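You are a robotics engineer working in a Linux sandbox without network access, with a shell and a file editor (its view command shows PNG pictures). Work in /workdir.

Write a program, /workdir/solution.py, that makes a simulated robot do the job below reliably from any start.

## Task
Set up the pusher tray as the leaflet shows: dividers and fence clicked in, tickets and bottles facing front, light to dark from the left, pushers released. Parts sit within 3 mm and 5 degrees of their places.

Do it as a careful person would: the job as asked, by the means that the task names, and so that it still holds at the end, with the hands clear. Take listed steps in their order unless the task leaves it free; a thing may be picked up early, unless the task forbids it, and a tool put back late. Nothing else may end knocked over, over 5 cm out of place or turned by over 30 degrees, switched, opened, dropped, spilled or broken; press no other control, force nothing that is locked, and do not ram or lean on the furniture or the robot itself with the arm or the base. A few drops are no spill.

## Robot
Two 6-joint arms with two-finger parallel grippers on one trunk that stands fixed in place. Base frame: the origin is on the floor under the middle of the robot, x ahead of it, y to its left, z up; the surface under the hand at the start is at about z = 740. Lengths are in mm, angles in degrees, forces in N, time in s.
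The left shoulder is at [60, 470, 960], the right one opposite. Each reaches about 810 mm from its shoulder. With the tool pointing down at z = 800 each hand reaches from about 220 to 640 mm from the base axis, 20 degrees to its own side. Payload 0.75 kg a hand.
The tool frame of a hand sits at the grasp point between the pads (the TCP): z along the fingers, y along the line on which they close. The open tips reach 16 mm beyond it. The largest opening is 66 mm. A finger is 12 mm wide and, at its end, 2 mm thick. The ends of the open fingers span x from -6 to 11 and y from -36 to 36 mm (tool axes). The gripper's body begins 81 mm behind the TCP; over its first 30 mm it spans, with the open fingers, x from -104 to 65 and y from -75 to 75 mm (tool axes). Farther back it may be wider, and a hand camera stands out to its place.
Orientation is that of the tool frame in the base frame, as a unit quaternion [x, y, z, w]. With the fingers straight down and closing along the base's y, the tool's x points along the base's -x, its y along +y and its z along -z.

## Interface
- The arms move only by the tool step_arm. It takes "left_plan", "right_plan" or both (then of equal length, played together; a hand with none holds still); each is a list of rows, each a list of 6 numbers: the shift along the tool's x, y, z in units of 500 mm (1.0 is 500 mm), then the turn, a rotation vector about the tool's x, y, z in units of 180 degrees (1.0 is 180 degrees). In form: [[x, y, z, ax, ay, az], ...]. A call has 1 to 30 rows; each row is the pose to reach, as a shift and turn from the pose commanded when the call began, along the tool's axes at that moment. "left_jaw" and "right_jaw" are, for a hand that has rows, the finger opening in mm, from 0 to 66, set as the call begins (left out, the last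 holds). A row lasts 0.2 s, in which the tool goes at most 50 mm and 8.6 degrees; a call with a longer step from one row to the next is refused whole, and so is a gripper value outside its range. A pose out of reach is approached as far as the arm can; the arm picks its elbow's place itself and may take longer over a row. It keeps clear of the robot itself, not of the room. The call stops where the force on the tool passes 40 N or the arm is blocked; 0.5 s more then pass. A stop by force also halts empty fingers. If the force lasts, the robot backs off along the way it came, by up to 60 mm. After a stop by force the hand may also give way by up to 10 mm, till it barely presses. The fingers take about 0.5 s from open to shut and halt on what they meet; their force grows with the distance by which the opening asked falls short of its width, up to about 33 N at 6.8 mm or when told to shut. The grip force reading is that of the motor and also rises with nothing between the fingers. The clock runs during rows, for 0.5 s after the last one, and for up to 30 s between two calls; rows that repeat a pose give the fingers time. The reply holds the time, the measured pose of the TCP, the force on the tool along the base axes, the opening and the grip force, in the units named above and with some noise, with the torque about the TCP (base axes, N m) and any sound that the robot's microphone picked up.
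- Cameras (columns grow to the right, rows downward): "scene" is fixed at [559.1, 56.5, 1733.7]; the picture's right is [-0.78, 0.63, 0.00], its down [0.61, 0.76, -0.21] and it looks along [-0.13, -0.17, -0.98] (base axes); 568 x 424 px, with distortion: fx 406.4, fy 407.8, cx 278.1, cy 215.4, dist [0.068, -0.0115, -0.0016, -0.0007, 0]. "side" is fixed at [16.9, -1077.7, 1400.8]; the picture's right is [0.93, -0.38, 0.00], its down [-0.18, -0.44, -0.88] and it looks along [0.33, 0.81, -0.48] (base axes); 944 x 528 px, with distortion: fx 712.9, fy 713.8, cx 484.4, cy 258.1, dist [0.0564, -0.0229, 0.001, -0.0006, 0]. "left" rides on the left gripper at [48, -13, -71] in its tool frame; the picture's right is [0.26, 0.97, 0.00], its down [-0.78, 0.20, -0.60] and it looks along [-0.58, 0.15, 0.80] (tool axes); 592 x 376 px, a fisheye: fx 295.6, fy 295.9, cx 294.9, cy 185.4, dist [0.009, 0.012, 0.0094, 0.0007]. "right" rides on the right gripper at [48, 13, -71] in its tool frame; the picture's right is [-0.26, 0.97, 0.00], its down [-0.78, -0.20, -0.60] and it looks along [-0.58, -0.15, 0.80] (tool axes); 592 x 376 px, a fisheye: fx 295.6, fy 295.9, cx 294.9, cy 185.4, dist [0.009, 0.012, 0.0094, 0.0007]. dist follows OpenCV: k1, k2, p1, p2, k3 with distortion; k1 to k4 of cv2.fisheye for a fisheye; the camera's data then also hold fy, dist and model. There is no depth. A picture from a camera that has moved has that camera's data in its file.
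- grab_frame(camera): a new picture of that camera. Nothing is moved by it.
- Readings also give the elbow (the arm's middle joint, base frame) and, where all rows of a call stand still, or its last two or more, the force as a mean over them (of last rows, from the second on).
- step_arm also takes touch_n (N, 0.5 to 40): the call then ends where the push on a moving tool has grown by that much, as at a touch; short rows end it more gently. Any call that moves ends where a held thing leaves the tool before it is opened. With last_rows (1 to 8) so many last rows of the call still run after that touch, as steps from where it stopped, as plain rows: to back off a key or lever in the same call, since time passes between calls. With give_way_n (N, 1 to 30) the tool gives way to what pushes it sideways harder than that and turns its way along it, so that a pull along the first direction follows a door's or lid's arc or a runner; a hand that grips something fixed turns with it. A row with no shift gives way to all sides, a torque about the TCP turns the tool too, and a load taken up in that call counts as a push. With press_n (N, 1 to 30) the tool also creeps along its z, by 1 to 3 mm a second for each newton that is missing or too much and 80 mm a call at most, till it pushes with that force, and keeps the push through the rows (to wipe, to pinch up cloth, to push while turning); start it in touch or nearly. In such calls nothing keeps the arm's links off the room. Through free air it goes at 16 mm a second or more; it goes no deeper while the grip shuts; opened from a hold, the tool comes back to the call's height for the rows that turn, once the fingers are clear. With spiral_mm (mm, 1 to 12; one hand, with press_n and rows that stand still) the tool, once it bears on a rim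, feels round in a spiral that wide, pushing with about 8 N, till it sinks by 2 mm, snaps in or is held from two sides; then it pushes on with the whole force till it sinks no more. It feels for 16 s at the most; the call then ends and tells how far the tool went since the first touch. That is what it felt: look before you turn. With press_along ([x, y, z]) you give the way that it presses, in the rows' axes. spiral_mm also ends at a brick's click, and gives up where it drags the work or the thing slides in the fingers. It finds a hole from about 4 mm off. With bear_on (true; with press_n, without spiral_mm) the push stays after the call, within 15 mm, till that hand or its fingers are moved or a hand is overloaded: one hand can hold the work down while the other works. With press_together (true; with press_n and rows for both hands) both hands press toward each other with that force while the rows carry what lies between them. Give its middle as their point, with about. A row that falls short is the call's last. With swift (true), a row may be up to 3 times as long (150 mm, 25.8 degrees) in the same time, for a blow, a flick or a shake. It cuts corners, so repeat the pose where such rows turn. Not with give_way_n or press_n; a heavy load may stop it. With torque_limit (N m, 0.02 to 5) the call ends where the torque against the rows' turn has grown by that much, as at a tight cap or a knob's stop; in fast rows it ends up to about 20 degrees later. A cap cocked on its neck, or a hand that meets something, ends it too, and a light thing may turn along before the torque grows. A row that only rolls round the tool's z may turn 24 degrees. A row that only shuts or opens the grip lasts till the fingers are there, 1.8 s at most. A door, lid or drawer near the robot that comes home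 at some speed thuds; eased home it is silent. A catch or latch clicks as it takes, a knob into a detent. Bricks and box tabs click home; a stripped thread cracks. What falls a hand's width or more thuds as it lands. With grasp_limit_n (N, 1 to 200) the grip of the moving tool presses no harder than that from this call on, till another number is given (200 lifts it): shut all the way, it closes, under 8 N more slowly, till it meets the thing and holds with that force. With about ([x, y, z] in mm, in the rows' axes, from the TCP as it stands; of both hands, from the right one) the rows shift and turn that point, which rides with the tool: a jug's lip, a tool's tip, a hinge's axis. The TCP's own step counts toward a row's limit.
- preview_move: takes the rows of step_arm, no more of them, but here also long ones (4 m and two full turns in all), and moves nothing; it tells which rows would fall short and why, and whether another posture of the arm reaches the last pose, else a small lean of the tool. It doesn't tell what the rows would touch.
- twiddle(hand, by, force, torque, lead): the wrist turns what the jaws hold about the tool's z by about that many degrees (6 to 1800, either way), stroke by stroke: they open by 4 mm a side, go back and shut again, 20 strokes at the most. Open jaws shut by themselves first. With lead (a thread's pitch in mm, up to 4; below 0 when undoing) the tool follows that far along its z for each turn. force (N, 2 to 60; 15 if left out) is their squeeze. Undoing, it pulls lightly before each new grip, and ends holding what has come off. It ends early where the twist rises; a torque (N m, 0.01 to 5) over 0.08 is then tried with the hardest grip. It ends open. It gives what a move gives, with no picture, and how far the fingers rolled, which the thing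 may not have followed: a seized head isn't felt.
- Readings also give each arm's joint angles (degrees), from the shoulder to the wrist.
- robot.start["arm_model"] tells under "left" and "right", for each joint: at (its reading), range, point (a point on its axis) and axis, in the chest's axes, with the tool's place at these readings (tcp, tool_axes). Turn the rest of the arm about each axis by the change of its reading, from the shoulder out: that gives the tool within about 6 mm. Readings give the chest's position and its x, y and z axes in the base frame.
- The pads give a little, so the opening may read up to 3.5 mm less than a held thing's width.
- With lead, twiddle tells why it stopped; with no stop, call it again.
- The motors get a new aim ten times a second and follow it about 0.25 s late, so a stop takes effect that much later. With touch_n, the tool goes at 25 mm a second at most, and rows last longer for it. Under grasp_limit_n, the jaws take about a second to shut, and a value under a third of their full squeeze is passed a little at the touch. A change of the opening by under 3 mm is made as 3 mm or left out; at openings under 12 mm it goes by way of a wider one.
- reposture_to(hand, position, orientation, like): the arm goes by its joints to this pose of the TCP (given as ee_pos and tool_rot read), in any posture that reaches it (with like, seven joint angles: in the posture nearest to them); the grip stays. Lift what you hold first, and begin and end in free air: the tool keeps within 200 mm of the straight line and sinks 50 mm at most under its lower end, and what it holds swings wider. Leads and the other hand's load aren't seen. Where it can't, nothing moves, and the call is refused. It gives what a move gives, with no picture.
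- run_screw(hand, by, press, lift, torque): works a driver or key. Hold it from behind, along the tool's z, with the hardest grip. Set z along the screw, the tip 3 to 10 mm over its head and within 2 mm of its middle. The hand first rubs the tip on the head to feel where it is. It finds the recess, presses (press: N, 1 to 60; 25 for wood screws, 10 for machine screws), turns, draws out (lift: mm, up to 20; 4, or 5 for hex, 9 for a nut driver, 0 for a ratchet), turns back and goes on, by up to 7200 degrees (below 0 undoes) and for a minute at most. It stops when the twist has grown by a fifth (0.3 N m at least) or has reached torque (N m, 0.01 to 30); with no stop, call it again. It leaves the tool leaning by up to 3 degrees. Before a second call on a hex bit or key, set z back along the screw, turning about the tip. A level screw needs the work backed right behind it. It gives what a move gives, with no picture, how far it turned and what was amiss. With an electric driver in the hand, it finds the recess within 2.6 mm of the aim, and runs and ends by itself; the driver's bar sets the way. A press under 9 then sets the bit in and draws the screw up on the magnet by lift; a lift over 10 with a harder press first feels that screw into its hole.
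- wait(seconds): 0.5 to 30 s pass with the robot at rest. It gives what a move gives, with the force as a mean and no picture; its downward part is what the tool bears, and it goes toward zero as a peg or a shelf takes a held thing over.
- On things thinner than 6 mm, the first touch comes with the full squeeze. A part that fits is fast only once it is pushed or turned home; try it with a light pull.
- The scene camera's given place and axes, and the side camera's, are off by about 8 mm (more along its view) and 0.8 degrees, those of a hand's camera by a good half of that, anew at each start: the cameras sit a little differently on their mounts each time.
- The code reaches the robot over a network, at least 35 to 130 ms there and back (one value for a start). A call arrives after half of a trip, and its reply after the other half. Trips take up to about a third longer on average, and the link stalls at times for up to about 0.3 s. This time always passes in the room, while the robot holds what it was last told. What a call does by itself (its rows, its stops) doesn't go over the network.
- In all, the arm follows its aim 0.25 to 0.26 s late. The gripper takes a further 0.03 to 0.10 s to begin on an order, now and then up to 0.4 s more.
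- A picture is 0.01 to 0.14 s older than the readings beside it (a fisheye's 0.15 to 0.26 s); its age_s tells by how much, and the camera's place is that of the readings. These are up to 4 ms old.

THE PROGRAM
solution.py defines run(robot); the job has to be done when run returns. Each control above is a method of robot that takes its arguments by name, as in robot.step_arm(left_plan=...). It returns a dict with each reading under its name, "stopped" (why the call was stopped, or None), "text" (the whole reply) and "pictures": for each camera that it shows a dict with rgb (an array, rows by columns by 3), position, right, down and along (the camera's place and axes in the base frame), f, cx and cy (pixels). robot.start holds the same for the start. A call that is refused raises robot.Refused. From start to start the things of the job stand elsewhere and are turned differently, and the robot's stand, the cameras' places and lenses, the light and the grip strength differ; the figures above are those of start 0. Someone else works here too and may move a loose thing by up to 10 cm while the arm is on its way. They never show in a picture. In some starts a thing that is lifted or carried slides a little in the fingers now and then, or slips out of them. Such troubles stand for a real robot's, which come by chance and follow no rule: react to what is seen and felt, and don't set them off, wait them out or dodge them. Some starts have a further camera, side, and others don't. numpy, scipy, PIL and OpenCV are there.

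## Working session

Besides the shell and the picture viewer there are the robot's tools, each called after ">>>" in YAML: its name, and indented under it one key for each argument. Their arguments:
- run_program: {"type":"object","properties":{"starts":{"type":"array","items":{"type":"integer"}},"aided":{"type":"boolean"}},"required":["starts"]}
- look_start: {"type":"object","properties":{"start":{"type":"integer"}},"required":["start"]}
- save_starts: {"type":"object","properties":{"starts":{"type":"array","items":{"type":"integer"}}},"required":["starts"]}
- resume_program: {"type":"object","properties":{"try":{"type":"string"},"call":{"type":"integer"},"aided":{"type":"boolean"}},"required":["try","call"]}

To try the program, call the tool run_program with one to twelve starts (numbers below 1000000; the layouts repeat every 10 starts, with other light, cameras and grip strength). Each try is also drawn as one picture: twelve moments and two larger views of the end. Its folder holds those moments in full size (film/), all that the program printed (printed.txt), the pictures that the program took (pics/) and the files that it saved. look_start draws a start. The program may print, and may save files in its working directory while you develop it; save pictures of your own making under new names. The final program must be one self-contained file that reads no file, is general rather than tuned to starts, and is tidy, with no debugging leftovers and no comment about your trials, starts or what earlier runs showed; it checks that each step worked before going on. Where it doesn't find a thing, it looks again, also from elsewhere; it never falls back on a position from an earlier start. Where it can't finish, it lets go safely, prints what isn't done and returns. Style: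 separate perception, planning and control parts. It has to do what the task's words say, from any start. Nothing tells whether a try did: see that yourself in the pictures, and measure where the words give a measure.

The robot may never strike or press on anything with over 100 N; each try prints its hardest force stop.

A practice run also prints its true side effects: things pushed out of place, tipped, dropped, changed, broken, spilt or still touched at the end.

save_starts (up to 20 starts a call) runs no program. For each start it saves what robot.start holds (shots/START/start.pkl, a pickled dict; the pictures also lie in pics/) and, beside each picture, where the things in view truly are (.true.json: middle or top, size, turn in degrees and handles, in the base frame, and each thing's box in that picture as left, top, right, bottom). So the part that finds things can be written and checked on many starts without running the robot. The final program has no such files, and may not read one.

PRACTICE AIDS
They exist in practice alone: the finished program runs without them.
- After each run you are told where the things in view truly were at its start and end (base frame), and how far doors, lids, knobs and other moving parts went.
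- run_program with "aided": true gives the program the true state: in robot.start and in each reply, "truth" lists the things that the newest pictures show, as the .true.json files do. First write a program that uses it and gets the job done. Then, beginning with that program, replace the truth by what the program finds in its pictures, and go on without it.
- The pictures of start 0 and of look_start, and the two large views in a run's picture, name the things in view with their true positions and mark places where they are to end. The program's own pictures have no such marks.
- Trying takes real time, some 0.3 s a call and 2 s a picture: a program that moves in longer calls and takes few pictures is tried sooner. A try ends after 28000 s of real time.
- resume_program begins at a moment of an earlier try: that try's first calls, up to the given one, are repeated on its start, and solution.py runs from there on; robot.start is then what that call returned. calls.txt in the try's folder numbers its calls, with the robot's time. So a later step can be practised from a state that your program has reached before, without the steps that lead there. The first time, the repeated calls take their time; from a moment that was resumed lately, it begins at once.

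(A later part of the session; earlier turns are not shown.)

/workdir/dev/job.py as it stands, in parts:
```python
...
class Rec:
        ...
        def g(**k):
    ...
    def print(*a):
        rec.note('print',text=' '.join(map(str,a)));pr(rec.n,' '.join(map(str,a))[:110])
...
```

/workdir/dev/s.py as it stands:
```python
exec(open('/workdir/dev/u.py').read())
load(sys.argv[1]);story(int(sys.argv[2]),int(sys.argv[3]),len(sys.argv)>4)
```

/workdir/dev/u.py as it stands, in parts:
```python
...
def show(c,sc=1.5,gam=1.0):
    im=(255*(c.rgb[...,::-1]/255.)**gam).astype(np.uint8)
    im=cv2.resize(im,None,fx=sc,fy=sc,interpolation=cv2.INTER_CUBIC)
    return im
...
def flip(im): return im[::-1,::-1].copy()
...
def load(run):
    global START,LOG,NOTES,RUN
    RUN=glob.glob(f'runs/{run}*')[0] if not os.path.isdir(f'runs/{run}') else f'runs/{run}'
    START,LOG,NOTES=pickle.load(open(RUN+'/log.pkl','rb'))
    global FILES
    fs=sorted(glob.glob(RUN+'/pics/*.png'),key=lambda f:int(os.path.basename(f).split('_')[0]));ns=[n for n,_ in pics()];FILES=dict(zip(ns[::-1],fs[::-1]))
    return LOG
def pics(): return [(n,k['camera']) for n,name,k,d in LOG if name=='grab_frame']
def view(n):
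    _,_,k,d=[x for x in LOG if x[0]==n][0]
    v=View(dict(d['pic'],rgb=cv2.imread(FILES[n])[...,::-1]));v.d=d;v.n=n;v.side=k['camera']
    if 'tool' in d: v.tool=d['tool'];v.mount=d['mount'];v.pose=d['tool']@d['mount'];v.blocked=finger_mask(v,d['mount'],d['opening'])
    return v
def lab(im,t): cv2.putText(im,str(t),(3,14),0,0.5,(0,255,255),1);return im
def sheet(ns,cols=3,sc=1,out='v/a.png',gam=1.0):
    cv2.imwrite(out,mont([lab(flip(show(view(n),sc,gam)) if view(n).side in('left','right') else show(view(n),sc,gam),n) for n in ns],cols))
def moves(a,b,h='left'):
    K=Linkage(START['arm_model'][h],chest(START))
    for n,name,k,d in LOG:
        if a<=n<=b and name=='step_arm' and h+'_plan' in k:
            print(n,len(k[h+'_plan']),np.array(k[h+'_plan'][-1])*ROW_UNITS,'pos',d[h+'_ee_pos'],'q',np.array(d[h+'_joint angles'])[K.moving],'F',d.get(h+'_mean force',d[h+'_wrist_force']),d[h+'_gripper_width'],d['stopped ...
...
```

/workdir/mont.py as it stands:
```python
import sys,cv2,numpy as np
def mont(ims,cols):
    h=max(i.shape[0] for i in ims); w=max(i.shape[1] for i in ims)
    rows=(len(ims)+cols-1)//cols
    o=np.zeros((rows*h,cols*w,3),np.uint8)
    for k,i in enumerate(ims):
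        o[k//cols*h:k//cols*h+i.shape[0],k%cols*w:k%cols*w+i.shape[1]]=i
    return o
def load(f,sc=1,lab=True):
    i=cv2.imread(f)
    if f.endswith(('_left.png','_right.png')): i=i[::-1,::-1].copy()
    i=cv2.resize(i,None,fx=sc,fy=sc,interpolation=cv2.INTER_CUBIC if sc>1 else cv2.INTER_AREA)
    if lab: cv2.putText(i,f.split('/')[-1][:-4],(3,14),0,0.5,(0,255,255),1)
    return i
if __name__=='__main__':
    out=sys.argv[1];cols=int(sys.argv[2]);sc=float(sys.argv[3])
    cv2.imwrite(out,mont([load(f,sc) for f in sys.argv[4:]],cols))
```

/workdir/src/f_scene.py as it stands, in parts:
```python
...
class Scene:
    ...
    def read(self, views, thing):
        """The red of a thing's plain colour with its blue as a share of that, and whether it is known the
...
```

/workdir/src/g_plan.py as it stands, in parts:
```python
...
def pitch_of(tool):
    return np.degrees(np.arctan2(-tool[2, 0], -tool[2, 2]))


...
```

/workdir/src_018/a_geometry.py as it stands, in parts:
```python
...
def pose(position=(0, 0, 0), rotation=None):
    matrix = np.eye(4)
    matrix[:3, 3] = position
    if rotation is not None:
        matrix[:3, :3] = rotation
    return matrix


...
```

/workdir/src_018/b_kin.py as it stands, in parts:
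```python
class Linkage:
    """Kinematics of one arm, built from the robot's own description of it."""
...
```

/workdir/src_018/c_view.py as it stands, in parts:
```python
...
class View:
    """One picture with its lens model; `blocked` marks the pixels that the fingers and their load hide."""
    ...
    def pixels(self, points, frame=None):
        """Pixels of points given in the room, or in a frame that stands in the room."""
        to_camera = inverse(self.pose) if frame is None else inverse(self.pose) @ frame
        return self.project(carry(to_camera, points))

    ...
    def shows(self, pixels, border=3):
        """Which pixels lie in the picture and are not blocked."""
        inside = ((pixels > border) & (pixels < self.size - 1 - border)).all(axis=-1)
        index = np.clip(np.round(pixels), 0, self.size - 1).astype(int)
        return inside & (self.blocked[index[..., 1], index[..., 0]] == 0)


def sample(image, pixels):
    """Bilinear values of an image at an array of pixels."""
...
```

```bash
cd /workdir && python3 dev/s.py 021_start110 610 641 m | cut -c1-190 | grep -v "^[0-9]*  *tray\|find_again" | head -50; python3 - <<'X'
exec(open('/workdir/dev/u.py').read())
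load('021_start110');moves(618,632,'right')
ns=[n for n,c in pics() if n>=580][-4:];print(ns);sheet([x for x in [n for n,c in pics()] if x in (432,434,612,615)] or ns,2)
X
```

```text
610    bottle check_placed 0.94/48 | d 0.1 0.7 0.2 0.1 -0.1 -0.2 | err -0.2 -0.8 0.6 0.2 -0.0 -0.2
610 PICK right tan bottle -> table p75 h-90 387.8 -195.3 763.7
611 ['follow', 'move'] 376.3 -242.9 846.8 miss 0.5 -0.5 -0.6 F 1.5 1.2 3.3 w 65.6  
612    bottle measure 0.65/121 | d 1.7 -0.2 -0.7 0.0 -1.9 -0.2 | err 
613 ['grip', 'pick'] 376.0 -243.5 845.8  F 2.7 1.5 1.8 w 54.8  
614 ['follow', 'move'] 375.2 -246.2 807.1 miss 0.4 0.0 0.8 F 1.5 1.2 3.4 w 54.8  
615    bottle measure 0.62/238 | d -0.2 -0.9 -0.1 -0.0 0.1 -0.2 | err 
616 ['follow', 'move'] 374.5 -245.7 793.3 miss -0.2 0.4 -0.0 F 1.5 1.4 3.4 w 36.8  
617 ['follow', 'move'] 375.5 -245.3 771.8 miss 0.7 0.8 0.5 F -4.7 -2.0 3.5 w 36.8  
618 ['grip', 'close_on'] 375.5 -245.1 771.9  F -6.2 -3.2 3.1 w 25.2  
619 ['follow', 'move'] 375.8 -245.8 796.0 miss 0.3 -0.7 -1.0 F -0.3 -1.1 -6.8 w 25.2  
620 ['follow', 'move'] 373.8 -247.9 864.9 miss -2.0 -2.1 -1.0 F -0.5 -1.1 -6.6 w 25.2  
621 ['follow', 'move'] 323.1 -227.2 865.4 miss -0.8 1.8 -0.6 F 1.0 1.8 1.9 w 25.2  
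622 ['follow', 'move'] 323.7 -226.2 832.8 miss -0.1 2.8 12.6 F -6.3 -12.2 19.3 w 25.2  
623    bottle look_at_load 0.55/78 | d 0.4 -0.2 -0.1 0.0 -0.4 -0.1 | err 2.2 -0.3 1.6 -0.3 -2.1 -0.5
623    bottle look_at_load 0.56/78 | d 0.5 0.1 -0.2 0.3 -0.5 -0.2 | err 2.3 -0.0 1.5 -0.0 -2.2 -0.5
624 ['follow', 'move'] 324.7 -225.6 832.7  F -7.7 -16.4 27.7 w 25.2  
624 PRINT Trouble: the right arm fell short
625 ['follow', 'move'] 324.0 -227.8 848.0  F 1.5 5.5 -7.8 w 25.2  
626 ['grip', 'free_hand'] 324.0 -228.2 848.3  F 1.6 5.5 -7.2 w 33.2  
627 ['follow', 'move'] 344.1 -213.9 856.1  F -1.5 -1.5 -5.5 w 33.2  
627 PRINT Trouble: the right hand is held back
628 ['grip', 'free_hand'] 345.3 -213.1 857.2  F -1.1 -1.6 -5.7 w 41.2  
629 ['follow', 'move'] 364.2 -198.8 864.8  F -1.7 -1.6 -5.8 w 41.2  
629 PRINT Trouble: the right hand is held back
630 ['grip', 'free_hand'] 364.8 -197.9 865.4  F -1.5 -2.1 -5.2 w 49.2  
631 ['follow', 'move'] 382.5 -187.0 873.4  F -0.9 -2.2 -5.6 w 49.2  
631 PRINT Trouble: the right hand is held back
632 ['grip', 'free_hand'] 382.7 -186.4 873.8  F -0.6 -1.6 -5.3 w 57.2  
633 ['follow', 'move'] 398.5 -172.8 880.8  F -1.4 -2.1 -4.4 w 57.2  
633 PRINT Trouble: the right hand is held back
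634 ['grip', 'free_hand'] 398.9 -172.6 882.2  F -1.6 -2.4 -3.5 w 65.2  
635 ['follow', 'move'] 419.4 -156.6 893.5  F -3.5 -5.3 -0.3 w 65.2  
635 PRINT Trouble: the right hand is held back
636 ['follow', 'move'] 338.3 -397.1 1044.2  F 6.5 2.3 2.9 w 65.2  
636 PRINT Trouble: the right hand is held back
637 ['follow', 'move'] 337.7 -397.2 1045.3  F 2.9 1.2 -1.3 w 65.2  
637 PRINT Trouble: the right hand is held back
638 ['follow', 'move'] 337.9 -397.2 1045.6  F 2.4 1.8 -1.9 w 65.2  
638 PRINT Trouble: the right hand is held back
639 ['follow', 'move'] 337.9 -397.2 1045.7  F 2.5 1.6 -2.0 w 65.2  
639 PRINT Trouble: the right hand is held back
640 ['follow', 'move'] 337.8 -397.3 1046.0  F 2.3 1.5 -1.5 w 65.2  
640 PRINT Trouble: the right hand is held back
641 ['follow', 'move'] 337.8 -397.1 1046.1  F 2.3 1.4 -1.7 w 65.2  
641 PRINT The hand is not clear: the right hand is held back
641 PRINT Not done: ivory bottle 3, tan bottle 3, release of 3 pushers
618 5 [0. 0. 0. 0. 0. 0.] pos [364.8, -253.7, 774.7] q [ 27.7  23.4 121.2  28.2  31.6 111.7] F [-6.16, -3.18, 3.15] 25.2  {'stack': ['send', 'grip', 'close_on', 'pick', '_dropping', 'w', 'advance', 'w', 'step'], 'tool': array([[   0.26,    0.96,    0.07,  375.53],
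       [   0.93,   -0.27,    0.25, -245.1 ],
       [   0.26,   -0.  ,   -0.96,  771.94],
       [   0.  ,    0.  ,    0.  ,    1.  ]])}
619 6 [ 11.97  -2.   -31.12  -0.6    0.58  -0.44] pos [365.0, -255.2, 798.6] q [ 27.6  19.6 121.   25.2  35.3 115.1] F [-0.26, -1.11, -6.79] 25.2  {'stack': ['send', 'follow', 'move', 'w', 'pick', '_dropping', 'w', 'advance', 'w'], 'tool': array([[   0.27,    0.96,    0.07,  375.83],
       [   0.93,   -0.27,    0.25, -245.78],
       [   0.26,   -0.  ,   -0.96,  795.96],
       [   0.  ,    0.  ,    0.  ,    1.  ]]), 'goal': array([[   0.26,    0.96,    0.07,  375.53],
       [   0.93,   -0.27,    0.25, -245.1 ],
       [   0.26,   -0.  ,   -0.96,  796.94],
       [   0.  ,    0.  ,    0.  ,    1.  ]])}
620 6 [ 16.18  -5.76 -67.22   0.02  -0.22  -0.23] pos [362.5, -258.5, 867.3] q [ 27.3   9.7 118.6  19.7  47.1 121.5] F [-0.49, -1.12, -6.56] 25.2  {'stack': ['send', 'follow', 'move', 'w', 'travel', 'set_down', 'advance', 'w', 'step'], 'tool': array([[   0.26,    0.96,    0.07,  373.84],
       [   0.93,   -0.27,    0.25, -247.92],
       [   0.26,   -0.01,   -0.96,  864.94],
       [   0.  ,    0.  ,    0.  ,    1.  ]]), 'goal': array([[   0.27,    0.96,    0.07,  375.83],
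       [   0.93,   -0.27,    0.25, -245.78],
       [   0.26,   -0.  ,   -0.96,  865.96],
       [   0.  ,    0.  ,    0.  ,    1.  ]])}
621 30 [-14.59 -44.47  -1.76 -42.34 -84.29 -66.34] pos [323.2, -252.3, 878.2] q [ 72.2  31.6 119.7 -67.3  88.  150.8] F [1.04, 1.83, 1.85] 25.2  {'stack': ['send', 'follow', 'move', 'w', 'travel', 'set_down', 'advance', 'w', 'step'], 'tool': array([[  -0.23,    0.5 ,    0.83,  323.06],
       [   0.14,    0.86,   -0.48, -227.2 ],
       [  -0.96,    0.  ,   -0.26,  865.39],
       [   0.  ,    0.  ,    0.  ,    1.  ]]), 'goal': array([[  -0.23,    0.5 ,    0.84,  323.87],
       [   0.13,    0.87,   -0.48, -229.02],
       [  -0.97,    0.  ,   -0.26,  865.96],
       [   0.  ,    0.  ,    0.  ,    1.  ]])}
622 5 [42.15  6.62 10.47 -0.06 -0.03  0.96] pos [324.7, -250.3, 846.9] q [ 72.3  37.6 118.4 -68.3  86.7 156.7] F [-6.34, -12.24, 19.32] 25.2  {'the right wrist leant on something, up to 31 N': '', 'hardest press of base, trunk or arm so far': '31 N', 'stack': ['send', 'follow', 'move', 'w', 'travel', 'set_down', 'advance', 'w', 'step'], 'tool': array([[  -0.21,    0.5 ,    0.84,  323.73],
       [   0.15,    0.86,   -0.48, -226.18],
       [  -0.97,    0.03,   -0.26,  832.82],
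       [   0.  ,    0.  ,    0.  ,    1.  ]]), 'goal': array([[  -0.23,    0.5 ,    0.84,  323.87],
       [   0.13,    0.87,   -0.48, -229.02],
       [  -0.97,    0.  ,   -0.26,  820.22],
       [   0.  ,    0.  ,    0.  ,    1.  ]])}
624 7 [10.22  0.38  2.19 -0.06 -0.07 -0.08] pos [325.7, -249.8, 846.8] q [ 72.2  37.7 118.2 -68.4  86.7 157.8] F [-7.7, -16.4, 27.7] 25.2  {'right hand out of reach, approached as far as the arm can': "row 5 (row 5: the arm would meet the robot's body; short by 4.0 mm and 0.0 degrees)", 'the right wrist leant on something, up to 39 N': '', 'hardest press of base, trunk or arm so far': '39 N', 'stack': ['send', 'follow', 'move', 'w', 'set_down', 'advance', 'w', 'step', 'carry_out'], 'tool': array([[  -0.2 ,    0.51,    0.84,  324.68],
       [   0.17,    0.86,   -0.48, -225.58],
       [  -0.97,    0.05,   -0.26,  832.72],
       [   0.  ,    0.  ,    0.  ,    1.  ]])}
625 4 [-38.1   -2.02  -7.07   0.33   0.37  -0.16] pos [324.8, -252.3, 861.5] q [ 72.1  34.6 119.4 -67.9  87.  153.7] F [1.46, 5.5, -7.85] 25.2  {'the right wrist leant on something, up to 38 N': '', 'hardest press of base, trunk or arm so far': '39 N', 'stack': ['send', 'follow', 'move', 'w', 'travel', 'set_down', 'free_hand', 'free_hands', 'recover'], 'tool': array([[  -0.22,    0.5 ,    0.84,  324.  ],
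       [   0.14,    0.87,   -0.48, -227.77],
       [  -0.96,    0.01,   -0.26,  847.97],
       [   0.  ,    0.  ,    0.  ,    1.  ]])}
626 3 [0. 0. 0. 0. 0. 0.] pos [324.7, -252.8, 861.7] q [ 72.1  34.5 119.5 -68.   87.  153.7] F [1.59, 5.54, -7.16] 33.2  {'hardest press of base, trunk or arm so far': '39 N', 'stack': ['send', 'grip', 'free_hand', 'free_hands', 'recover', 'w', 'carry_out', 'run', 'run'], 'tool': array([[  -0.22,    0.5 ,    0.84,  324.  ],
       [   0.14,    0.87,   -0.48, -228.17],
       [  -0.97,    0.01,   -0.26,  848.26],
       [   0.  ,    0.  ,    0.  ,    1.  ]])}
627 7 [-10.46  24.34   4.67   0.28   0.83  -1.38] pos [344.6, -239.9, 868.6] q [ 69.7  35.  115.  -69.4  87.3 147.3] F [-1.5, -1.49, -5.54] 33.2  {'hardest press of base, trunk or arm so far': '39 N', 'stack': ['send', 'follow', 'move', 'w', 'free_hand', 'free_hands', 'recover', 'w', 'carry_out'], 'tool': array([[  -0.24,    0.49,    0.84,  344.11],
       [   0.11,    0.87,   -0.48, -213.88],
       [  -0.96,   -0.03,   -0.26,  856.05],
       [   0.  ,    0.  ,    0.  ,    1.  ]])}
628 3 [0. 0. 0. 0. 0. 0.] pos [345.5, -239.2, 869.7] q [ 69.5  34.9 114.7 -69.4  87.3 147.2] F [-1.13, -1.58, -5.74] 41.2  {'hardest press of base, trunk or arm so far': '39 N', 'stack': ['send', 'grip', 'free_hand', 'free_hands', 'recover', 'w', 'carry_out', 'run', 'run'], 'tool': array([[  -0.24,    0.5 ,    0.83,  345.32],
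       [   0.11,    0.87,   -0.48, -213.08],
       [  -0.96,   -0.02,   -0.26,  857.21],
       [   0.  ,    0.  ,    0.  ,    1.  ]])}
629 7 [-11.27  23.63   6.95   0.45   0.38  -1.8 ] pos [364.3, -226.0, 876.3] q [ 67.5  35.7 110.  -70.3  87.5 140.6] F [-1.69, -1.64, -5.81] 41.2  {'hardest press of base, trunk or arm so far': '39 N', 'stack': ['send', 'follow', 'move', 'w', 'free_hand', 'free_hands', 'recover', 'w', 'carry_out'], 'tool': array([[  -0.26,    0.49,    0.83,  364.15],
       [   0.08,    0.87,   -0.49, -198.85],
       [  -0.96,   -0.06,   -0.26,  864.76],
       [   0.  ,    0.  ,    0.  ,    1.  ]])}
630 3 [0. 0. 0. 0. 0. 0.] pos [364.9, -225.0, 876.8] q [ 67.4  35.7 109.6 -70.1  87.6 140.3] F [-1.52, -2.13, -5.19] 49.2  {'hardest press of base, trunk or arm so far': '39 N', 'stack': ['send', 'grip', 'free_hand', 'free_hands', 'recover', 'w', 'carry_out', 'run', 'run'], 'tool': array([[  -0.26,    0.49,    0.83,  364.83],
       [   0.08,    0.87,   -0.49, -197.89],
       [  -0.96,   -0.06,   -0.27,  865.45],
       [   0.  ,    0.  ,    0.  ,    1.  ]])}
631 7 [-10.49  18.66   4.32   0.48   0.54  -2.29] pos [382.3, -215.1, 883.8] q [ 65.6  36.5 105.1 -70.6  87.9 134.1] F [-0.89, -2.24, -5.58] 49.2  {'hardest press of base, trunk or arm so far': '39 N', 'stack': ['send', 'follow', 'move', 'w', 'free_hand', 'free_hands', 'recover', 'w', 'carry_out'], 'tool': array([[  -0.28,    0.49,    0.82,  382.45],
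       [   0.05,    0.87,   -0.5 , -187.  ],
       [  -0.96,   -0.1 ,   -0.27,  873.42],
       [   0.  ,    0.  ,    0.  ,    1.  ]])}
632 3 [0. 0. 0. 0. 0. 0.] pos [382.5, -214.6, 884.2] q [ 65.6  36.5 104.9 -70.5  87.9 134. ] F [-0.59, -1.61, -5.31] 57.2  {'hardest press of base, trunk or arm so far': '39 N', 'stack': ['send', 'grip', 'free_hand', 'free_hands', 'recover', 'w', 'carry_out', 'run', 'run'], 'tool': array([[  -0.28,    0.49,    0.82,  382.68],
       [   0.05,    0.87,   -0.5 , -186.41],
       [  -0.96,   -0.1 ,   -0.27,  873.82],
       [   0.  ,    0.  ,    0.  ,    1.  ]])}
[610, 612, 615, 623]
```

View /workdir/runs/021_start110/film.png

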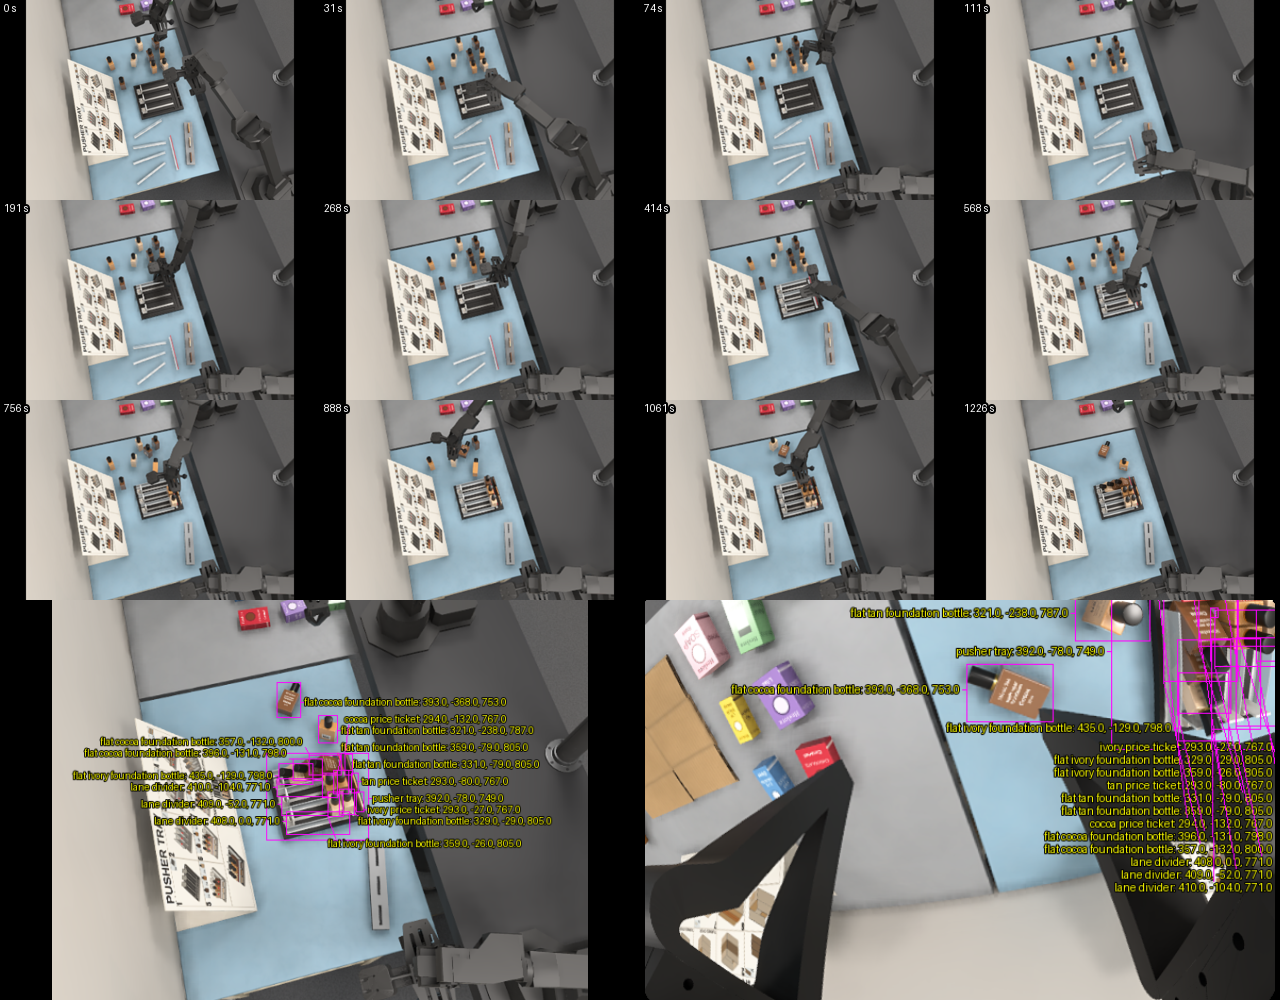

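>>> save_starts:
  starts: [5020,5021,5022,5023,5024,5025,5026,5027,5028,5029,5030,5031,5032,5033,5034,5035,5036,5037,5038,5039]

```text
shots/5020: start.pkl, pics/000_scene.true.json, pics/000_right.true.json, pics/000_left.true.json, pics/000_side.true.json
shots/5021: start.pkl, pics/000_scene.true.json, pics/000_right.true.json, pics/000_left.true.json, pics/000_side.true.json
shots/5022: start.pkl, pics/000_scene.true.json, pics/000_right.true.json, pics/000_left.true.json, pics/000_side.true.json
shots/5023: start.pkl, pics/000_scene.true.json, pics/000_right.true.json, pics/000_left.true.json, pics/000_side.true.json
shots/5024: start.pkl, pics/000_scene.true.json, pics/000_right.true.json, pics/000_left.true.json, pics/000_side.true.json
shots/5025: start.pkl, pics/000_scene.true.json, pics/000_right.true.json, pics/000_left.true.json, pics/000_side.true.json
shots/5026: start.pkl, pics/000_scene.true.json, pics/000_right.true.json, pics/000_left.true.json, pics/000_side.true.json
shots/5027: start.pkl, pics/000_scene.true.json, pics/000_right.true.json, pics/000_left.true.json, pics/000_side.true.json
shots/5028: start.pkl, pics/000_scene.true.json, pics/000_right.true.json, pics/000_left.true.json, pics/000_side.true.json
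shots/5029: start.pkl, pics/000_scene.true.json, pics/000_right.true.json, pics/000_left.true.json, pics/000_side.true.json
shots/5030: start.pkl, pics/000_scene.true.json, pics/000_right.true.json, pics/000_left.true.json, pics/000_side.true.json
shots/5031: start.pkl, pics/000_scene.true.json, pics/000_right.true.json, pics/000_left.true.json, pics/000_side.true.json
shots/5032: start.pkl, pics/000_scene.true.json, pics/000_right.true.json, pics/000_left.true.json, pics/000_side.true.json
shots/5033: start.pkl, pics/000_scene.true.json, pics/000_right.true.json, pics/000_left.true.json, pics/000_side.true.json
shots/5034: start.pkl, pics/000_scene.true.json, pics/000_right.true.json, pics/000_left.true.json, pics/000_side.true.json
shots/5035: start.pkl, pics/000_scene.true.json, pics/000_right.true.json, pics/000_left.true.json, pics/000_side.true.json
shots/5036: start.pkl, pics/000_scene.true.json, pics/000_right.true.json, pics/000_left.true.json, pics/000_side.true.json
shots/5037: start.pkl, pics/000_scene.true.json, pics/000_right.true.json, pics/000_left.true.json, pics/000_side.true.json
shots/5038: start.pkl, pics/000_scene.true.json, pics/000_right.true.json, pics/000_left.true.json, pics/000_side.true.json
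shots/5039: start.pkl, pics/000_scene.true.json, pics/000_right.true.json, pics/000_left.true.json, pics/000_side.true.json
```

>>> save_starts:
  starts: [5040,5041,5042,5043,5044,5045,5046,5047,5048,5049,5050,5051,5052,5053,5054,5055,5056,5057,5058,5059]

```text
shots/5040: start.pkl, pics/000_scene.true.json, pics/000_right.true.json, pics/000_left.true.json, pics/000_side.true.json
shots/5041: start.pkl, pics/000_scene.true.json, pics/000_right.true.json, pics/000_left.true.json, pics/000_side.true.json
shots/5042: start.pkl, pics/000_scene.true.json, pics/000_right.true.json, pics/000_left.true.json, pics/000_side.true.json
shots/5043: start.pkl, pics/000_scene.true.json, pics/000_right.true.json, pics/000_left.true.json, pics/000_side.true.json
shots/5044: start.pkl, pics/000_scene.true.json, pics/000_right.true.json, pics/000_left.true.json, pics/000_side.true.json
shots/5045: start.pkl, pics/000_scene.true.json, pics/000_right.true.json, pics/000_left.true.json, pics/000_side.true.json
shots/5046: start.pkl, pics/000_scene.true.json, pics/000_right.true.json, pics/000_left.true.json, pics/000_side.true.json
shots/5047: start.pkl, pics/000_scene.true.json, pics/000_right.true.json, pics/000_left.true.json, pics/000_side.true.json
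shots/5048: start.pkl, pics/000_scene.true.json, pics/000_right.true.json, pics/000_left.true.json, pics/000_side.true.json
shots/5049: start.pkl, pics/000_scene.true.json, pics/000_right.true.json, pics/000_left.true.json, pics/000_side.true.json
shots/5050: start.pkl, pics/000_scene.true.json, pics/000_right.true.json, pics/000_left.true.json, pics/000_side.true.json
shots/5051: start.pkl, pics/000_scene.true.json, pics/000_right.true.json, pics/000_left.true.json, pics/000_side.true.json
shots/5052: start.pkl, pics/000_scene.true.json, pics/000_right.true.json, pics/000_left.true.json, pics/000_side.true.json
shots/5053: start.pkl, pics/000_scene.true.json, pics/000_right.true.json, pics/000_left.true.json, pics/000_side.true.json
shots/5054: start.pkl, pics/000_scene.true.json, pics/000_right.true.json, pics/000_left.true.json, pics/000_side.true.json
shots/5055: start.pkl, pics/000_scene.true.json, pics/000_right.true.json, pics/000_left.true.json, pics/000_side.true.json
shots/5056: start.pkl, pics/000_scene.true.json, pics/000_right.true.json, pics/000_left.true.json, pics/000_side.true.json
shots/5057: start.pkl, pics/000_scene.true.json, pics/000_right.true.json, pics/000_left.true.json, pics/000_side.true.json
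shots/5058: start.pkl, pics/000_scene.true.json, pics/000_right.true.json, pics/000_left.true.json, pics/000_side.true.json
shots/5059: start.pkl, pics/000_scene.true.json, pics/000_right.true.json, pics/000_left.true.json, pics/000_side.true.json
```

>>> save_starts:
  starts: [5060,5061,5062,5063,5064,5065,5066,5067,5068,5069,5070,5071,5072,5073,5074,5075,5076,5077,5078,5079]

```text
shots/5060: start.pkl, pics/000_scene.true.json, pics/000_right.true.json, pics/000_left.true.json, pics/000_side.true.json
shots/5061: start.pkl, pics/000_scene.true.json, pics/000_right.true.json, pics/000_left.true.json, pics/000_side.true.json
shots/5062: start.pkl, pics/000_scene.true.json, pics/000_right.true.json, pics/000_left.true.json, pics/000_side.true.json
shots/5063: start.pkl, pics/000_scene.true.json, pics/000_right.true.json, pics/000_left.true.json, pics/000_side.true.json
shots/5064: start.pkl, pics/000_scene.true.json, pics/000_right.true.json, pics/000_left.true.json, pics/000_side.true.json
shots/5065: start.pkl, pics/000_scene.true.json, pics/000_right.true.json, pics/000_left.true.json, pics/000_side.true.json
shots/5066: start.pkl, pics/000_scene.true.json, pics/000_right.true.json, pics/000_left.true.json, pics/000_side.true.json
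shots/5067: start.pkl, pics/000_scene.true.json, pics/000_right.true.json, pics/000_left.true.json, pics/000_side.true.json
shots/5068: start.pkl, pics/000_scene.true.json, pics/000_right.true.json, pics/000_left.true.json, pics/000_side.true.json
shots/5069: start.pkl, pics/000_scene.true.json, pics/000_right.true.json, pics/000_left.true.json, pics/000_side.true.json
shots/5070: start.pkl, pics/000_scene.true.json, pics/000_right.true.json, pics/000_left.true.json, pics/000_side.true.json
shots/5071: start.pkl, pics/000_scene.true.json, pics/000_right.true.json, pics/000_left.true.json, pics/000_side.true.json
shots/5072: start.pkl, pics/000_scene.true.json, pics/000_right.true.json, pics/000_left.true.json, pics/000_side.true.json
shots/5073: start.pkl, pics/000_scene.true.json, pics/000_right.true.json, pics/000_left.true.json, pics/000_side.true.json
shots/5074: start.pkl, pics/000_scene.true.json, pics/000_right.true.json, pics/000_left.true.json, pics/000_side.true.json
shots/5075: start.pkl, pics/000_scene.true.json, pics/000_right.true.json, pics/000_left.true.json, pics/000_side.true.json
shots/5076: start.pkl, pics/000_scene.true.json, pics/000_right.true.json, pics/000_left.true.json, pics/000_side.true.json
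shots/5077: start.pkl, pics/000_scene.true.json, pics/000_right.true.json, pics/000_left.true.json, pics/000_side.true.json
shots/5078: start.pkl, pics/000_scene.true.json, pics/000_right.true.json, pics/000_left.true.json, pics/000_side.true.json
shots/5079: start.pkl, pics/000_scene.true.json, pics/000_right.true.json, pics/000_left.true.json, pics/000_side.true.json
```

```bash
cd /workdir && cat > dev/n22.py <<'X'
exec(open('/workdir/dev/u.py').read())
R=[];ims={}
for s in range(5000,5080):
    st=pickle.load(open(f'shots/{s}/start.pkl','rb'))
    for c in ('left','right','scene'):
        v=View(st['pictures'][c]);g=v.rgb.astype(np.float32)
        P=np.array([(x,y,740) for x in range(240,560,8) for y in range(-420,320,8)],float);p=v.pixels(P);ok=v.shows(p);col=sample(v.smooth,p)[ok]
        blue=col[(col[:,2]>1.1*col[:,0])&(col.mean(1)>70)];m=np.median(blue,0)
        gr=g.mean(2);lap=cv2.Laplacian(gr,cv2.CV_32F);noise=np.median(np.abs(lap))
        a=np.hypot(cv2.Sobel(gr,cv2.CV_32F,1,0),cv2.Sobel(gr,cv2.CV_32F,0,1));sb=cv2.GaussianBlur(gr,(0,0),2);b=np.hypot(cv2.Sobel(sb,cv2.CV_32F,1,0),cv2.Sobel(sb,cv2.CV_32F,0,1))
        R.append((s,c,m[1],m[0]/m[1],m[2]/m[1],noise,np.percentile(a,99.3)/np.percentile(b,99.3),(g.max(2)>=254).mean()));ims[s,c]=v.rgb
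for cams in (('left','right'),('scene',)):
  r=[x for x in R if x[1] in cams];A=np.array([x[2:] for x in r])
  for i,nm in enumerate(('green','r/g','b/g','noise','sharp','sat')):
    o=np.argsort(A[:,i]);print(nm,np.percentile(A[:,i],[5,50,95]).round(2),'lo',[(r[k][0],r[k][1][0],round(float(A[k,i]),2)) for k in o[:3]],'hi',[(r[k][0],r[k][1][0],round(float(A[k,i]),2)) for k in o[-3:]])
pickle.dump(R,open('v/cams.pkl','wb'))
X
python3 dev/n22.py; cat src/b_kin.py | sed -n 1,90p
```

```text
green [155.42 191.07 224.19] lo [(5045, 'r', 138.76), (5035, 'r', 145.39), (5069, 'r', 145.67)] hi [(5058, 'r', 233.03), (5067, 'l', 235.07), (5066, 'l', 235.84)]
r/g [0.83 0.86 0.89] lo [(5009, 'l', 0.74), (5030, 'r', 0.8), (5067, 'l', 0.81)] hi [(5041, 'r', 0.91), (5072, 'r', 0.92), (5019, 'r', 0.92)]
b/g [1.03 1.06 1.09] lo [(5042, 'r', 0.95), (5038, 'r', 1.01), (5010, 'r', 1.01)] hi [(5068, 'r', 1.11), (5063, 'l', 1.11), (5009, 'l', 1.17)]
noise [2.   3.17 5.33] lo [(5058, 'r', 1.67), (5007, 'l', 1.67), (5075, 'l', 1.67)] hi [(5030, 'r', 5.67), (5017, 'r', 6.33), (5022, 'l', 6.33)]
sharp [1.82 2.2  2.53] lo [(5069, 'r', 1.71), (5077, 'l', 1.72), (5074, 'l', 1.76)] hi [(5041, 'r', 2.6), (5017, 'r', 2.63), (5003, 'r', 2.67)]
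sat [0.   0.04 0.17] lo [(5015, 'l', 0.0), (5010, 'l', 0.0), (5009, 'l', 0.0)] hi [(5066, 'l', 0.22), (5058, 'r', 0.26), (5047, 'r', 0.35)]
green [145.05 166.27 183.67] lo [(5055, 's', 135.91), (5068, 's', 139.86), (5021, 's', 144.86)] hi [(5013, 's', 186.29), (5010, 's', 186.58), (5078, 's', 192.7)]
r/g [0.83 0.86 0.9 ] lo [(5007, 's', 0.81), (5077, 's', 0.81), (5073, 's', 0.82)] hi [(5061, 's', 0.9), (5056, 's', 0.91), (5021, 's', 0.92)]
b/g [1.03 1.06 1.1 ] lo [(5056, 's', 1.02), (5010, 's', 1.03), (5033, 's', 1.03)] hi [(5040, 's', 1.1), (5008, 's', 1.11), (5007, 's', 1.12)]
noise [2.33 3.33 6.  ] lo [(5048, 's', 2.0), (5054, 's', 2.0), (5066, 's', 2.0)] hi [(5046, 's', 6.0), (5034, 's', 6.0), (5067, 's', 6.33)]
sharp [2.51 2.9  3.21] lo [(5072, 's', 2.46), (5078, 's', 2.46), (5043, 's', 2.49)] hi [(5049, 's', 3.24), (5039, 's', 3.25), (5062, 's', 3.36)]
sat [0.   0.   0.04] lo [(5015, 's', 0.0), (5016, 's', 0.0), (5028, 's', 0.0)] hi [(5078, 's', 0.04), (5056, 's', 0.06), (5013, 's', 0.09)]


class Linkage:
    """Kinematics of one arm, built from the robot's own description of it."""

    def __init__(self, model, chest):
        moving = [i for i, (low, high) in enumerate(model["range"]) if high > low]
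        self.moving = moving
        self.home = np.array(model["at"])[moving]
        self.limits = np.array(model["range"])[moving]
        self.points = carry(chest, np.array(model["point"])[moving])
        self.axes = unit(np.array(model["axis"])[moving] @ chest[:3, :3].T)
        left, _, right = np.linalg.svd(np.array(model["tool_axes"]).T)
        self.home_tool = chest @ pose(model["tcp"], left @ right)
        self.shoulder = self.points[1]
        self.wrist_back = norm(self.home_tool[:3, 3] - self.points[4])

    def with_errors(self, errors):
        """The same arm with joint offsets (6), longer links (2), a displaced tool (6) and base (6)."""
        other = copy.deepcopy(self)
        other.home = self.home - errors[0:6]
        for length, first, last, carried in ((errors[6], 1, 2, 2), (errors[7], 2, 4, 3)):
            growth = length * unit(self.points[last] - self.points[first])
            other.points[carried:] += growth
            other.home_tool[:3, 3] += growth
        base = pose(self.shoulder) @ nudge(errors[14:20]) @ pose(-self.shoulder)
        other.points, other.axes = carry(base, other.points), self.axes @ base[:3, :3].T
        other.home_tool = base @ other.home_tool @ nudge(errors[8:14])
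        return other

    def chain(self, angles):
        """Tool pose, and a point on the axis of each joint with the axis's direction."""
        moved = np.eye(4)
        points, axes = np.empty((6, 3)), np.empty((6, 3))
        for i in range(6):
            points[i] = carry(moved, self.points[i])
            axes[i] = moved[:3, :3] @ self.axes[i]
            rotation = turn(self.axes[i] * (angles[i] - self.home[i]))
            moved = moved @ pose(self.points[i] - rotation @ self.points[i], rotation)
        return moved @ self.home_tool, points, axes

    def forward(self, angles):
        return self.chain(angles)[0]

    def rates(self, angles):
        """Tool pose, and the tool's shift and turn (base axes) for a degree of each joint."""
        tool, points, axes = self.chain(angles)
        return tool, np.vstack([np.radians(np.cross(axes, tool[:3, 3] - points)).T, axes.T])

    def estimate(self, goal):
        """Joint angles, in closed form, with the elbow and the wrist bent the way that they are at the start."""
        (base, shoulder, elbow, _, wrist, _), axes = self.points, self.axes
        change, moved = np.zeros(6), goal @ inverse(self.home_tool)
        wanted = carry(moved, wrist)
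        change[0] = angle_about(axes[0], wrist - base, wanted - base)
        wanted = base + turn(-change[0] * axes[0]) @ (wanted - base) - shoulder
        upper, lower = norm(elbow - shoulder), norm(wrist - elbow)
        bend = np.degrees(np.arccos(np.clip((wanted @ wanted - upper ** 2 - lower ** 2) / (2 * upper * lower), -1, 1)))
        now = angle_about(axes[2], elbow - shoulder, wrist - elbow)
        change[2] = np.sign(now) * bend - now
        change[1] = angle_about(axes[1], elbow - shoulder + turn(change[2] * axes[2]) @ (wrist - elbow), wanted)
        rest = (turn(change[0] * axes[0]) @ turn(change[1] * axes[1]) @ turn(change[2] * axes[2])).T @ moved[:3, :3]
        change[3] = angle_about(axes[3], axes[5], rest @ axes[5])
        change[4] = angle_about(axes[4], axes[5], turn(-change[3] * axes[3]) @ rest @ axes[5])
        rest = (turn(change[3] * axes[3]) @ turn(change[4] * axes[4])).T @ rest
        change[5] = angle_about(axes[5], axes[4], rest @ axes[4])
        return wrap(self.home + change)

    def solve(self, goal, angles):
        """Joint angles that reach the goal, from ones that nearly do."""
        for _ in range(12):
            tool, rates = self.rates(angles)
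            miss = np.r_[goal[:3, 3] - tool[:3, 3], turn_vector(goal[:3, :3] @ tool[:3, :3].T)]
            if np.abs(miss).max() < 2e-3:
                break
            step = np.linalg.solve(rates.T @ rates + 1e-4 * np.eye(6), rates.T @ miss)
            angles = angles + step / max(1.0, np.abs(step).max() / 20)
        return angles

    def stretch(self, tool):
        """Distance from the shoulder to the wrist."""
        return norm(tool[:3, 3] - self.wrist_back * tool[:3, 2] - self.shoulder)
```

```bash
cd /workdir && python3 - <<'X'
exec(open('/workdir/dev/u.py').read())
ims=[]
for s,c in ((5009,'left'),(5042,'right'),(5047,'right'),(5058,'right'),(5066,'left'),(5045,'right')):
    st=pickle.load(open(f'shots/{s}/start.pkl','rb'));ims.append(lab(flip(show(View(st['pictures'][c]),.75)),f'{s} {c}'))
cv2.imwrite('v/a.png',mont(ims,3))
K=Linkage(st['arm_model']['right'],pose(st['chest position']));print(K.wrist_back,K.points.round())
X
```

```text
199.7330969068472 [[  60. -470.  912.]
 [  60. -470.  960.]
 [  64. -468. 1266.]
 [ 239. -381. 1224.]
 [ 326. -337. 1203.]
 [ 324. -338. 1098.]]
```

View /workdir/v/a.png

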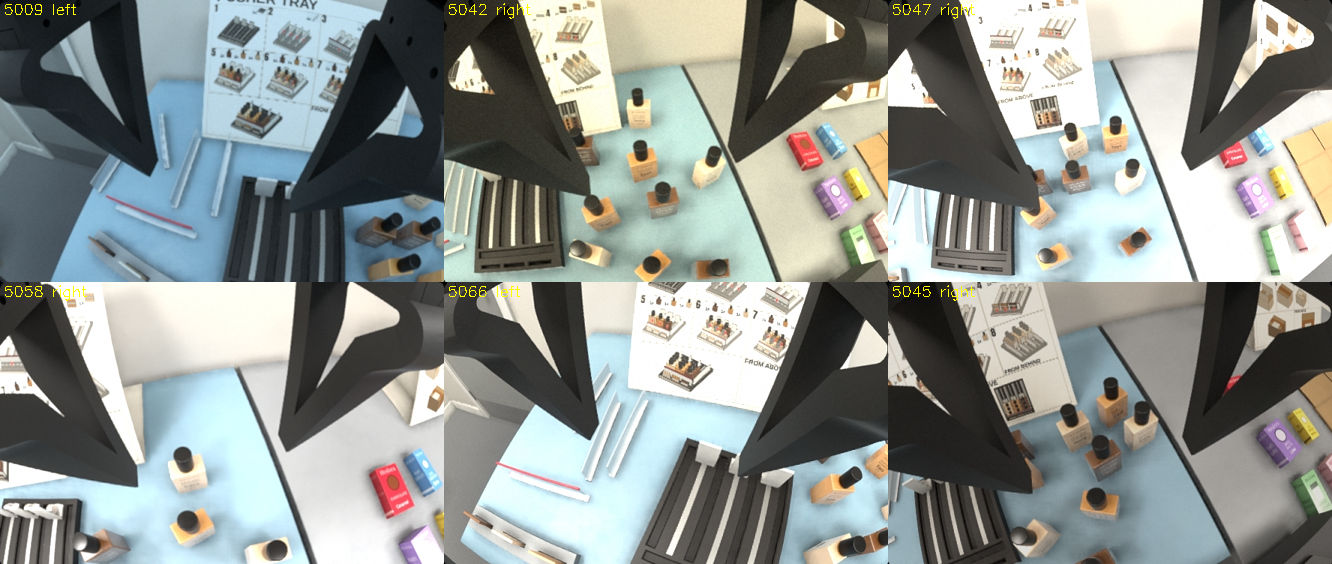

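```bash
cd /workdir && cat > dev/n23.py <<'X'
exec(open('/workdir/dev/u.py').read())
# all lowerings of rails: excess per try
for r in sorted(sum((glob.glob(f'runs/{p}_*') for p in sys.argv[1:]),[])):
    load(os.path.basename(r));P=[x for x in NOTES if x[1]=='pick']
    for a,b in zip(P,P[1:]+[(9999,)]):
        if a[2]['thing'] not in('divider','fence'): continue
        E=[];snap=False
        for i,(n,name,k,d) in enumerate(LOG):
            if a[0]<n<=b[0] and name=='step_arm':
                if d['stack'][1:3]==['press','lower']:
                    g=LOG[i-1][3]['goal'];E.append(round(float(d['tool'][2,3]-g[2,3]+.8),1))
                if 'click_in' in d['stack']: snap=True
        if len(E)>1 or not snap: print(r[5:],a[0],a[2]['side'][0],a[2]['slot'],'p%.0f'%pitch_of(a[2]['grasp']),'along %.0f'%a[2]['grasp'][0,3],'click' if snap else 'stop',E)
X
python3 dev/n23.py 018 020 021
```

```text
018_start60 102 l divider 1 p20 along 0 stop [0.8]
018_start61 75 l divider 1 p30 along 0 stop [0.9]
018_start61 132 l divider 1 p30 along 0 stop [1.1]
018_start62 75 l divider 2 p35 along 0 stop [0.4]
018_start62 129 l divider 2 p35 along 0 stop [-0.3]
018_start63 74 l divider 2 p35 along 0 stop [0.5]
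018_start65 74 l divider 1 p25 along 0 stop [5.5, 5.7, 5.8, 9.3, 8.3, 6.6, 7.1, 5.3]
018_start65 173 l divider 1 p20 along 0 stop [-0.3]
018_start66 75 l divider 2 p30 along 0 stop [0.4]
018_start67 103 l divider 1 p35 along 0 stop [0.9]
018_start69 76 l divider 2 p30 along 0 stop [1.3]
018_start70 101 l divider 1 p20 along 0 stop [0.1]
018_start72 75 l divider 2 p35 along 0 stop [0.3]
018_start72 131 l divider 2 p35 along 0 stop [0.5]
018_start74 74 l divider 1 p10 along 0 stop [-1.2]
018_start74 128 l divider 1 p10 along 0 stop [-0.2]
018_start78 76 l divider 2 p40 along 0 stop [0.2]
018_start78 130 l divider 2 p40 along 0 stop [0.9]
020_start100 101 l divider 1 p20 along 0 stop [0.5]
020_start100 214 l fence p20 along 0 click [4.3, 1.5]
020_start101 74 l divider 1 p30 along 0 stop [0.6]
020_start101 131 l divider 1 p30 along 0 stop [1.2]
020_start102 75 l divider 2 p35 along 0 stop [0.4]
020_start102 129 l divider 2 p35 along 0 stop [0.3]
020_start103 74 l divider 2 p35 along 0 stop [-0.1]
020_start104 73 l divider 1 p10 along 0 stop [0.2]
020_start104 128 l divider 1 p10 along 0 stop [-0.3]
020_start105 73 l divider 1 p25 along 0 stop [-0.4]
020_start105 131 l divider 1 p15 along 0 stop [-0.9]
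020_start106 74 l divider 2 p25 along 0 stop [0.1]
020_start106 212 l fence p10 along 0 click [6.4, 5.9]
020_start107 101 l divider 1 p35 along 0 stop [0.9]
020_start108 76 l divider 2 p40 along 0 stop [0.5]
020_start108 130 l divider 2 p40 along 0 stop [4.0, 3.9, 4.1, 7.3, 3.9, 4.0, 7.8, 7.9, 7.8]
020_start108 227 l divider 2 p35 along -10 stop [0.2]
020_start109 75 l divider 2 p30 along 0 stop [0.4]
021_start110 102 l divider 1 p20 along 0 stop [0.5]
021_start111 74 l divider 1 p30 along 0 stop [0.9]
021_start111 131 l divider 1 p30 along 0 stop [4.8, 4.4, 4.8, 7.4, 4.7, 4.8, 6.2, 4.5, 8.0]
021_start111 232 l divider 1 p20 along 0 stop [0.9]
021_start113 73 l divider 2 p35 along 0 stop [0.9]
021_start114 74 l divider 1 p10 along 0 stop [0.0]
021_start114 129 l divider 1 p10 along 0 stop [-0.2]
021_start115 74 l divider 1 p25 along 0 stop [0.2]
021_start115 130 l divider 1 p15 along 0 stop [2.3, 2.4, 2.2, 2.7, 2.5, 2.3, 4.2, 2.4, 6.2]
021_start115 228 l divider 1 p25 along 0 stop [3.5, -0.8]
021_start117 101 l divider 1 p35 along 0 stop [0.2]
021_start118 75 l divider 2 p40 along 0 stop [0.7]
021_start118 130 l divider 2 p40 along 0 stop [0.9]
```

```bash
cd /workdir && cat src/d_fingers.py && cat > dev/n24.py <<'X'
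exec(open('/workdir/dev/u.py').read())
C={r[0]:r[1] for r in pickle.load(open('v/casts.pkl','rb'))};D=[]
for r in C:
    load(r)
    for side in ('left','right'):
        v=view([n for n,c in pics() if c==side][1]);px=v.smooth[v.blocked>0];g=px.mean(1);c=px[g<np.percentile(g,60)].mean(0);t=C[r][side][0]
        D.append(np.r_[(c/c[1])[[0,2]],(t/t[1])[[0,2]],c[1]])
D=np.array(D);print(np.percentile(D[:,:2]-D[:,2:4],[0,10,50,90,100],axis=0).round(3).T,D[:,4].min(),D[:,4].max());print(D[D[:,2].argmin()])
X
python3 dev/n24.py
```

```text
# One finger in the tool's frame; y counts outward from the face of its tip.
FINGER_TIP_NEAR, FINGER_TIP_FAR = (7.6, 0.05, 16.4), (-2.1, -0.1, 16.0)
FINGER_BACK = ((7.26, 1.79, 17.07), (17.4, 22.8, -31.6))
FINGER_FRONT = ((-2.1, -0.1, 16.0), (-24.17, 6.17, -45.16))
FINGER_HULLS = (
    [(7.6, 0, 16.5), (-2.1, 0, 16.2), (7.3, 1.8, 17.1), (-2.1, 1.8, 16.5), (19.5, 27.2, -42), (17, 5.5, -42),
     (-28.5, 7.3, -57), (-28.5, 20, -57), (-5, 26, -42)],
    [(19, 5.5, -40), (19, 25.5, -40), (24, 5.5, -44), (24, 25.5, -44), (25, 6, -51), (25, 25.5, -51), (23, 7, -57),
     (23, 26, -57), (16, 7, -62), (16, 27, -62), (-30, 7.5, -62), (-30, 26, -62), (-30, 7.5, -75), (-30, 26, -75)])
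# The hand cameras on their mounts, in the tool's frame, before calibration.
MOUNTS = {"left": pose((47.7, -12.6, -70.7), turn((-31.16, -23.98, 72.42))),
          "right": pose((48.3, 12.6, -70.8), turn((-25.68, -33.40, 100.78)))}


def finger_points(points, opening, side):
    return (np.array(points, float) + (0, opening / 2, 0)) * (1, side, 1)


def finger_edges(opening):
    edges = []
    for side in (1, -1):
        for ends, bright, trim in (((FINGER_TIP_NEAR, FINGER_TIP_FAR), (0, -side, 0), 0.15),
                                   (FINGER_BACK, (1, side, 1), 0.04), (FINGER_FRONT, (0, -side, 0), 0.04)):
            start, end = finger_points(ends, opening, side)
            edges.append((start + trim * (end - start), end - trim * (end - start), bright, ()))
    return Edges("shade", edges, 1.2)


def finger_mask(view, mount, opening):
    """Pixels that the fingers hide."""
    return view.cover([carry(inverse(mount), finger_points(hull, opening, side))
                       for side in (1, -1) for hull in FINGER_HULLS])


def calibrate_mount(hand, shots):
    """True place of a hand's camera in the tool's frame, from pictures of the fingers at known openings."""
    def place(x):
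        return inverse(MOUNTS[hand] @ nudge(x))

    for view, _ in shots:
        view.images["shade"] = np.minimum(view.images["grey"], 160)
    parts = [(view, finger_edges(opening), place, ()) for view, opening in shots]
    fit = fit_edges(parts, (3, 3, 6, 0.35, 0.35, 0.35), reaches=(40, 30, 20, 12, 6, 3, 2, 2), least_step=8)
    return MOUNTS[hand] @ nudge(fit.x), fit.share
[[-0.1  -0.09 -0.07 -0.04 -0.03]
 [-0.01  0.01  0.03  0.05  0.06]] 18.202587 34.370213
[ 0.81  1.09  0.89  1.04 26.58]
```

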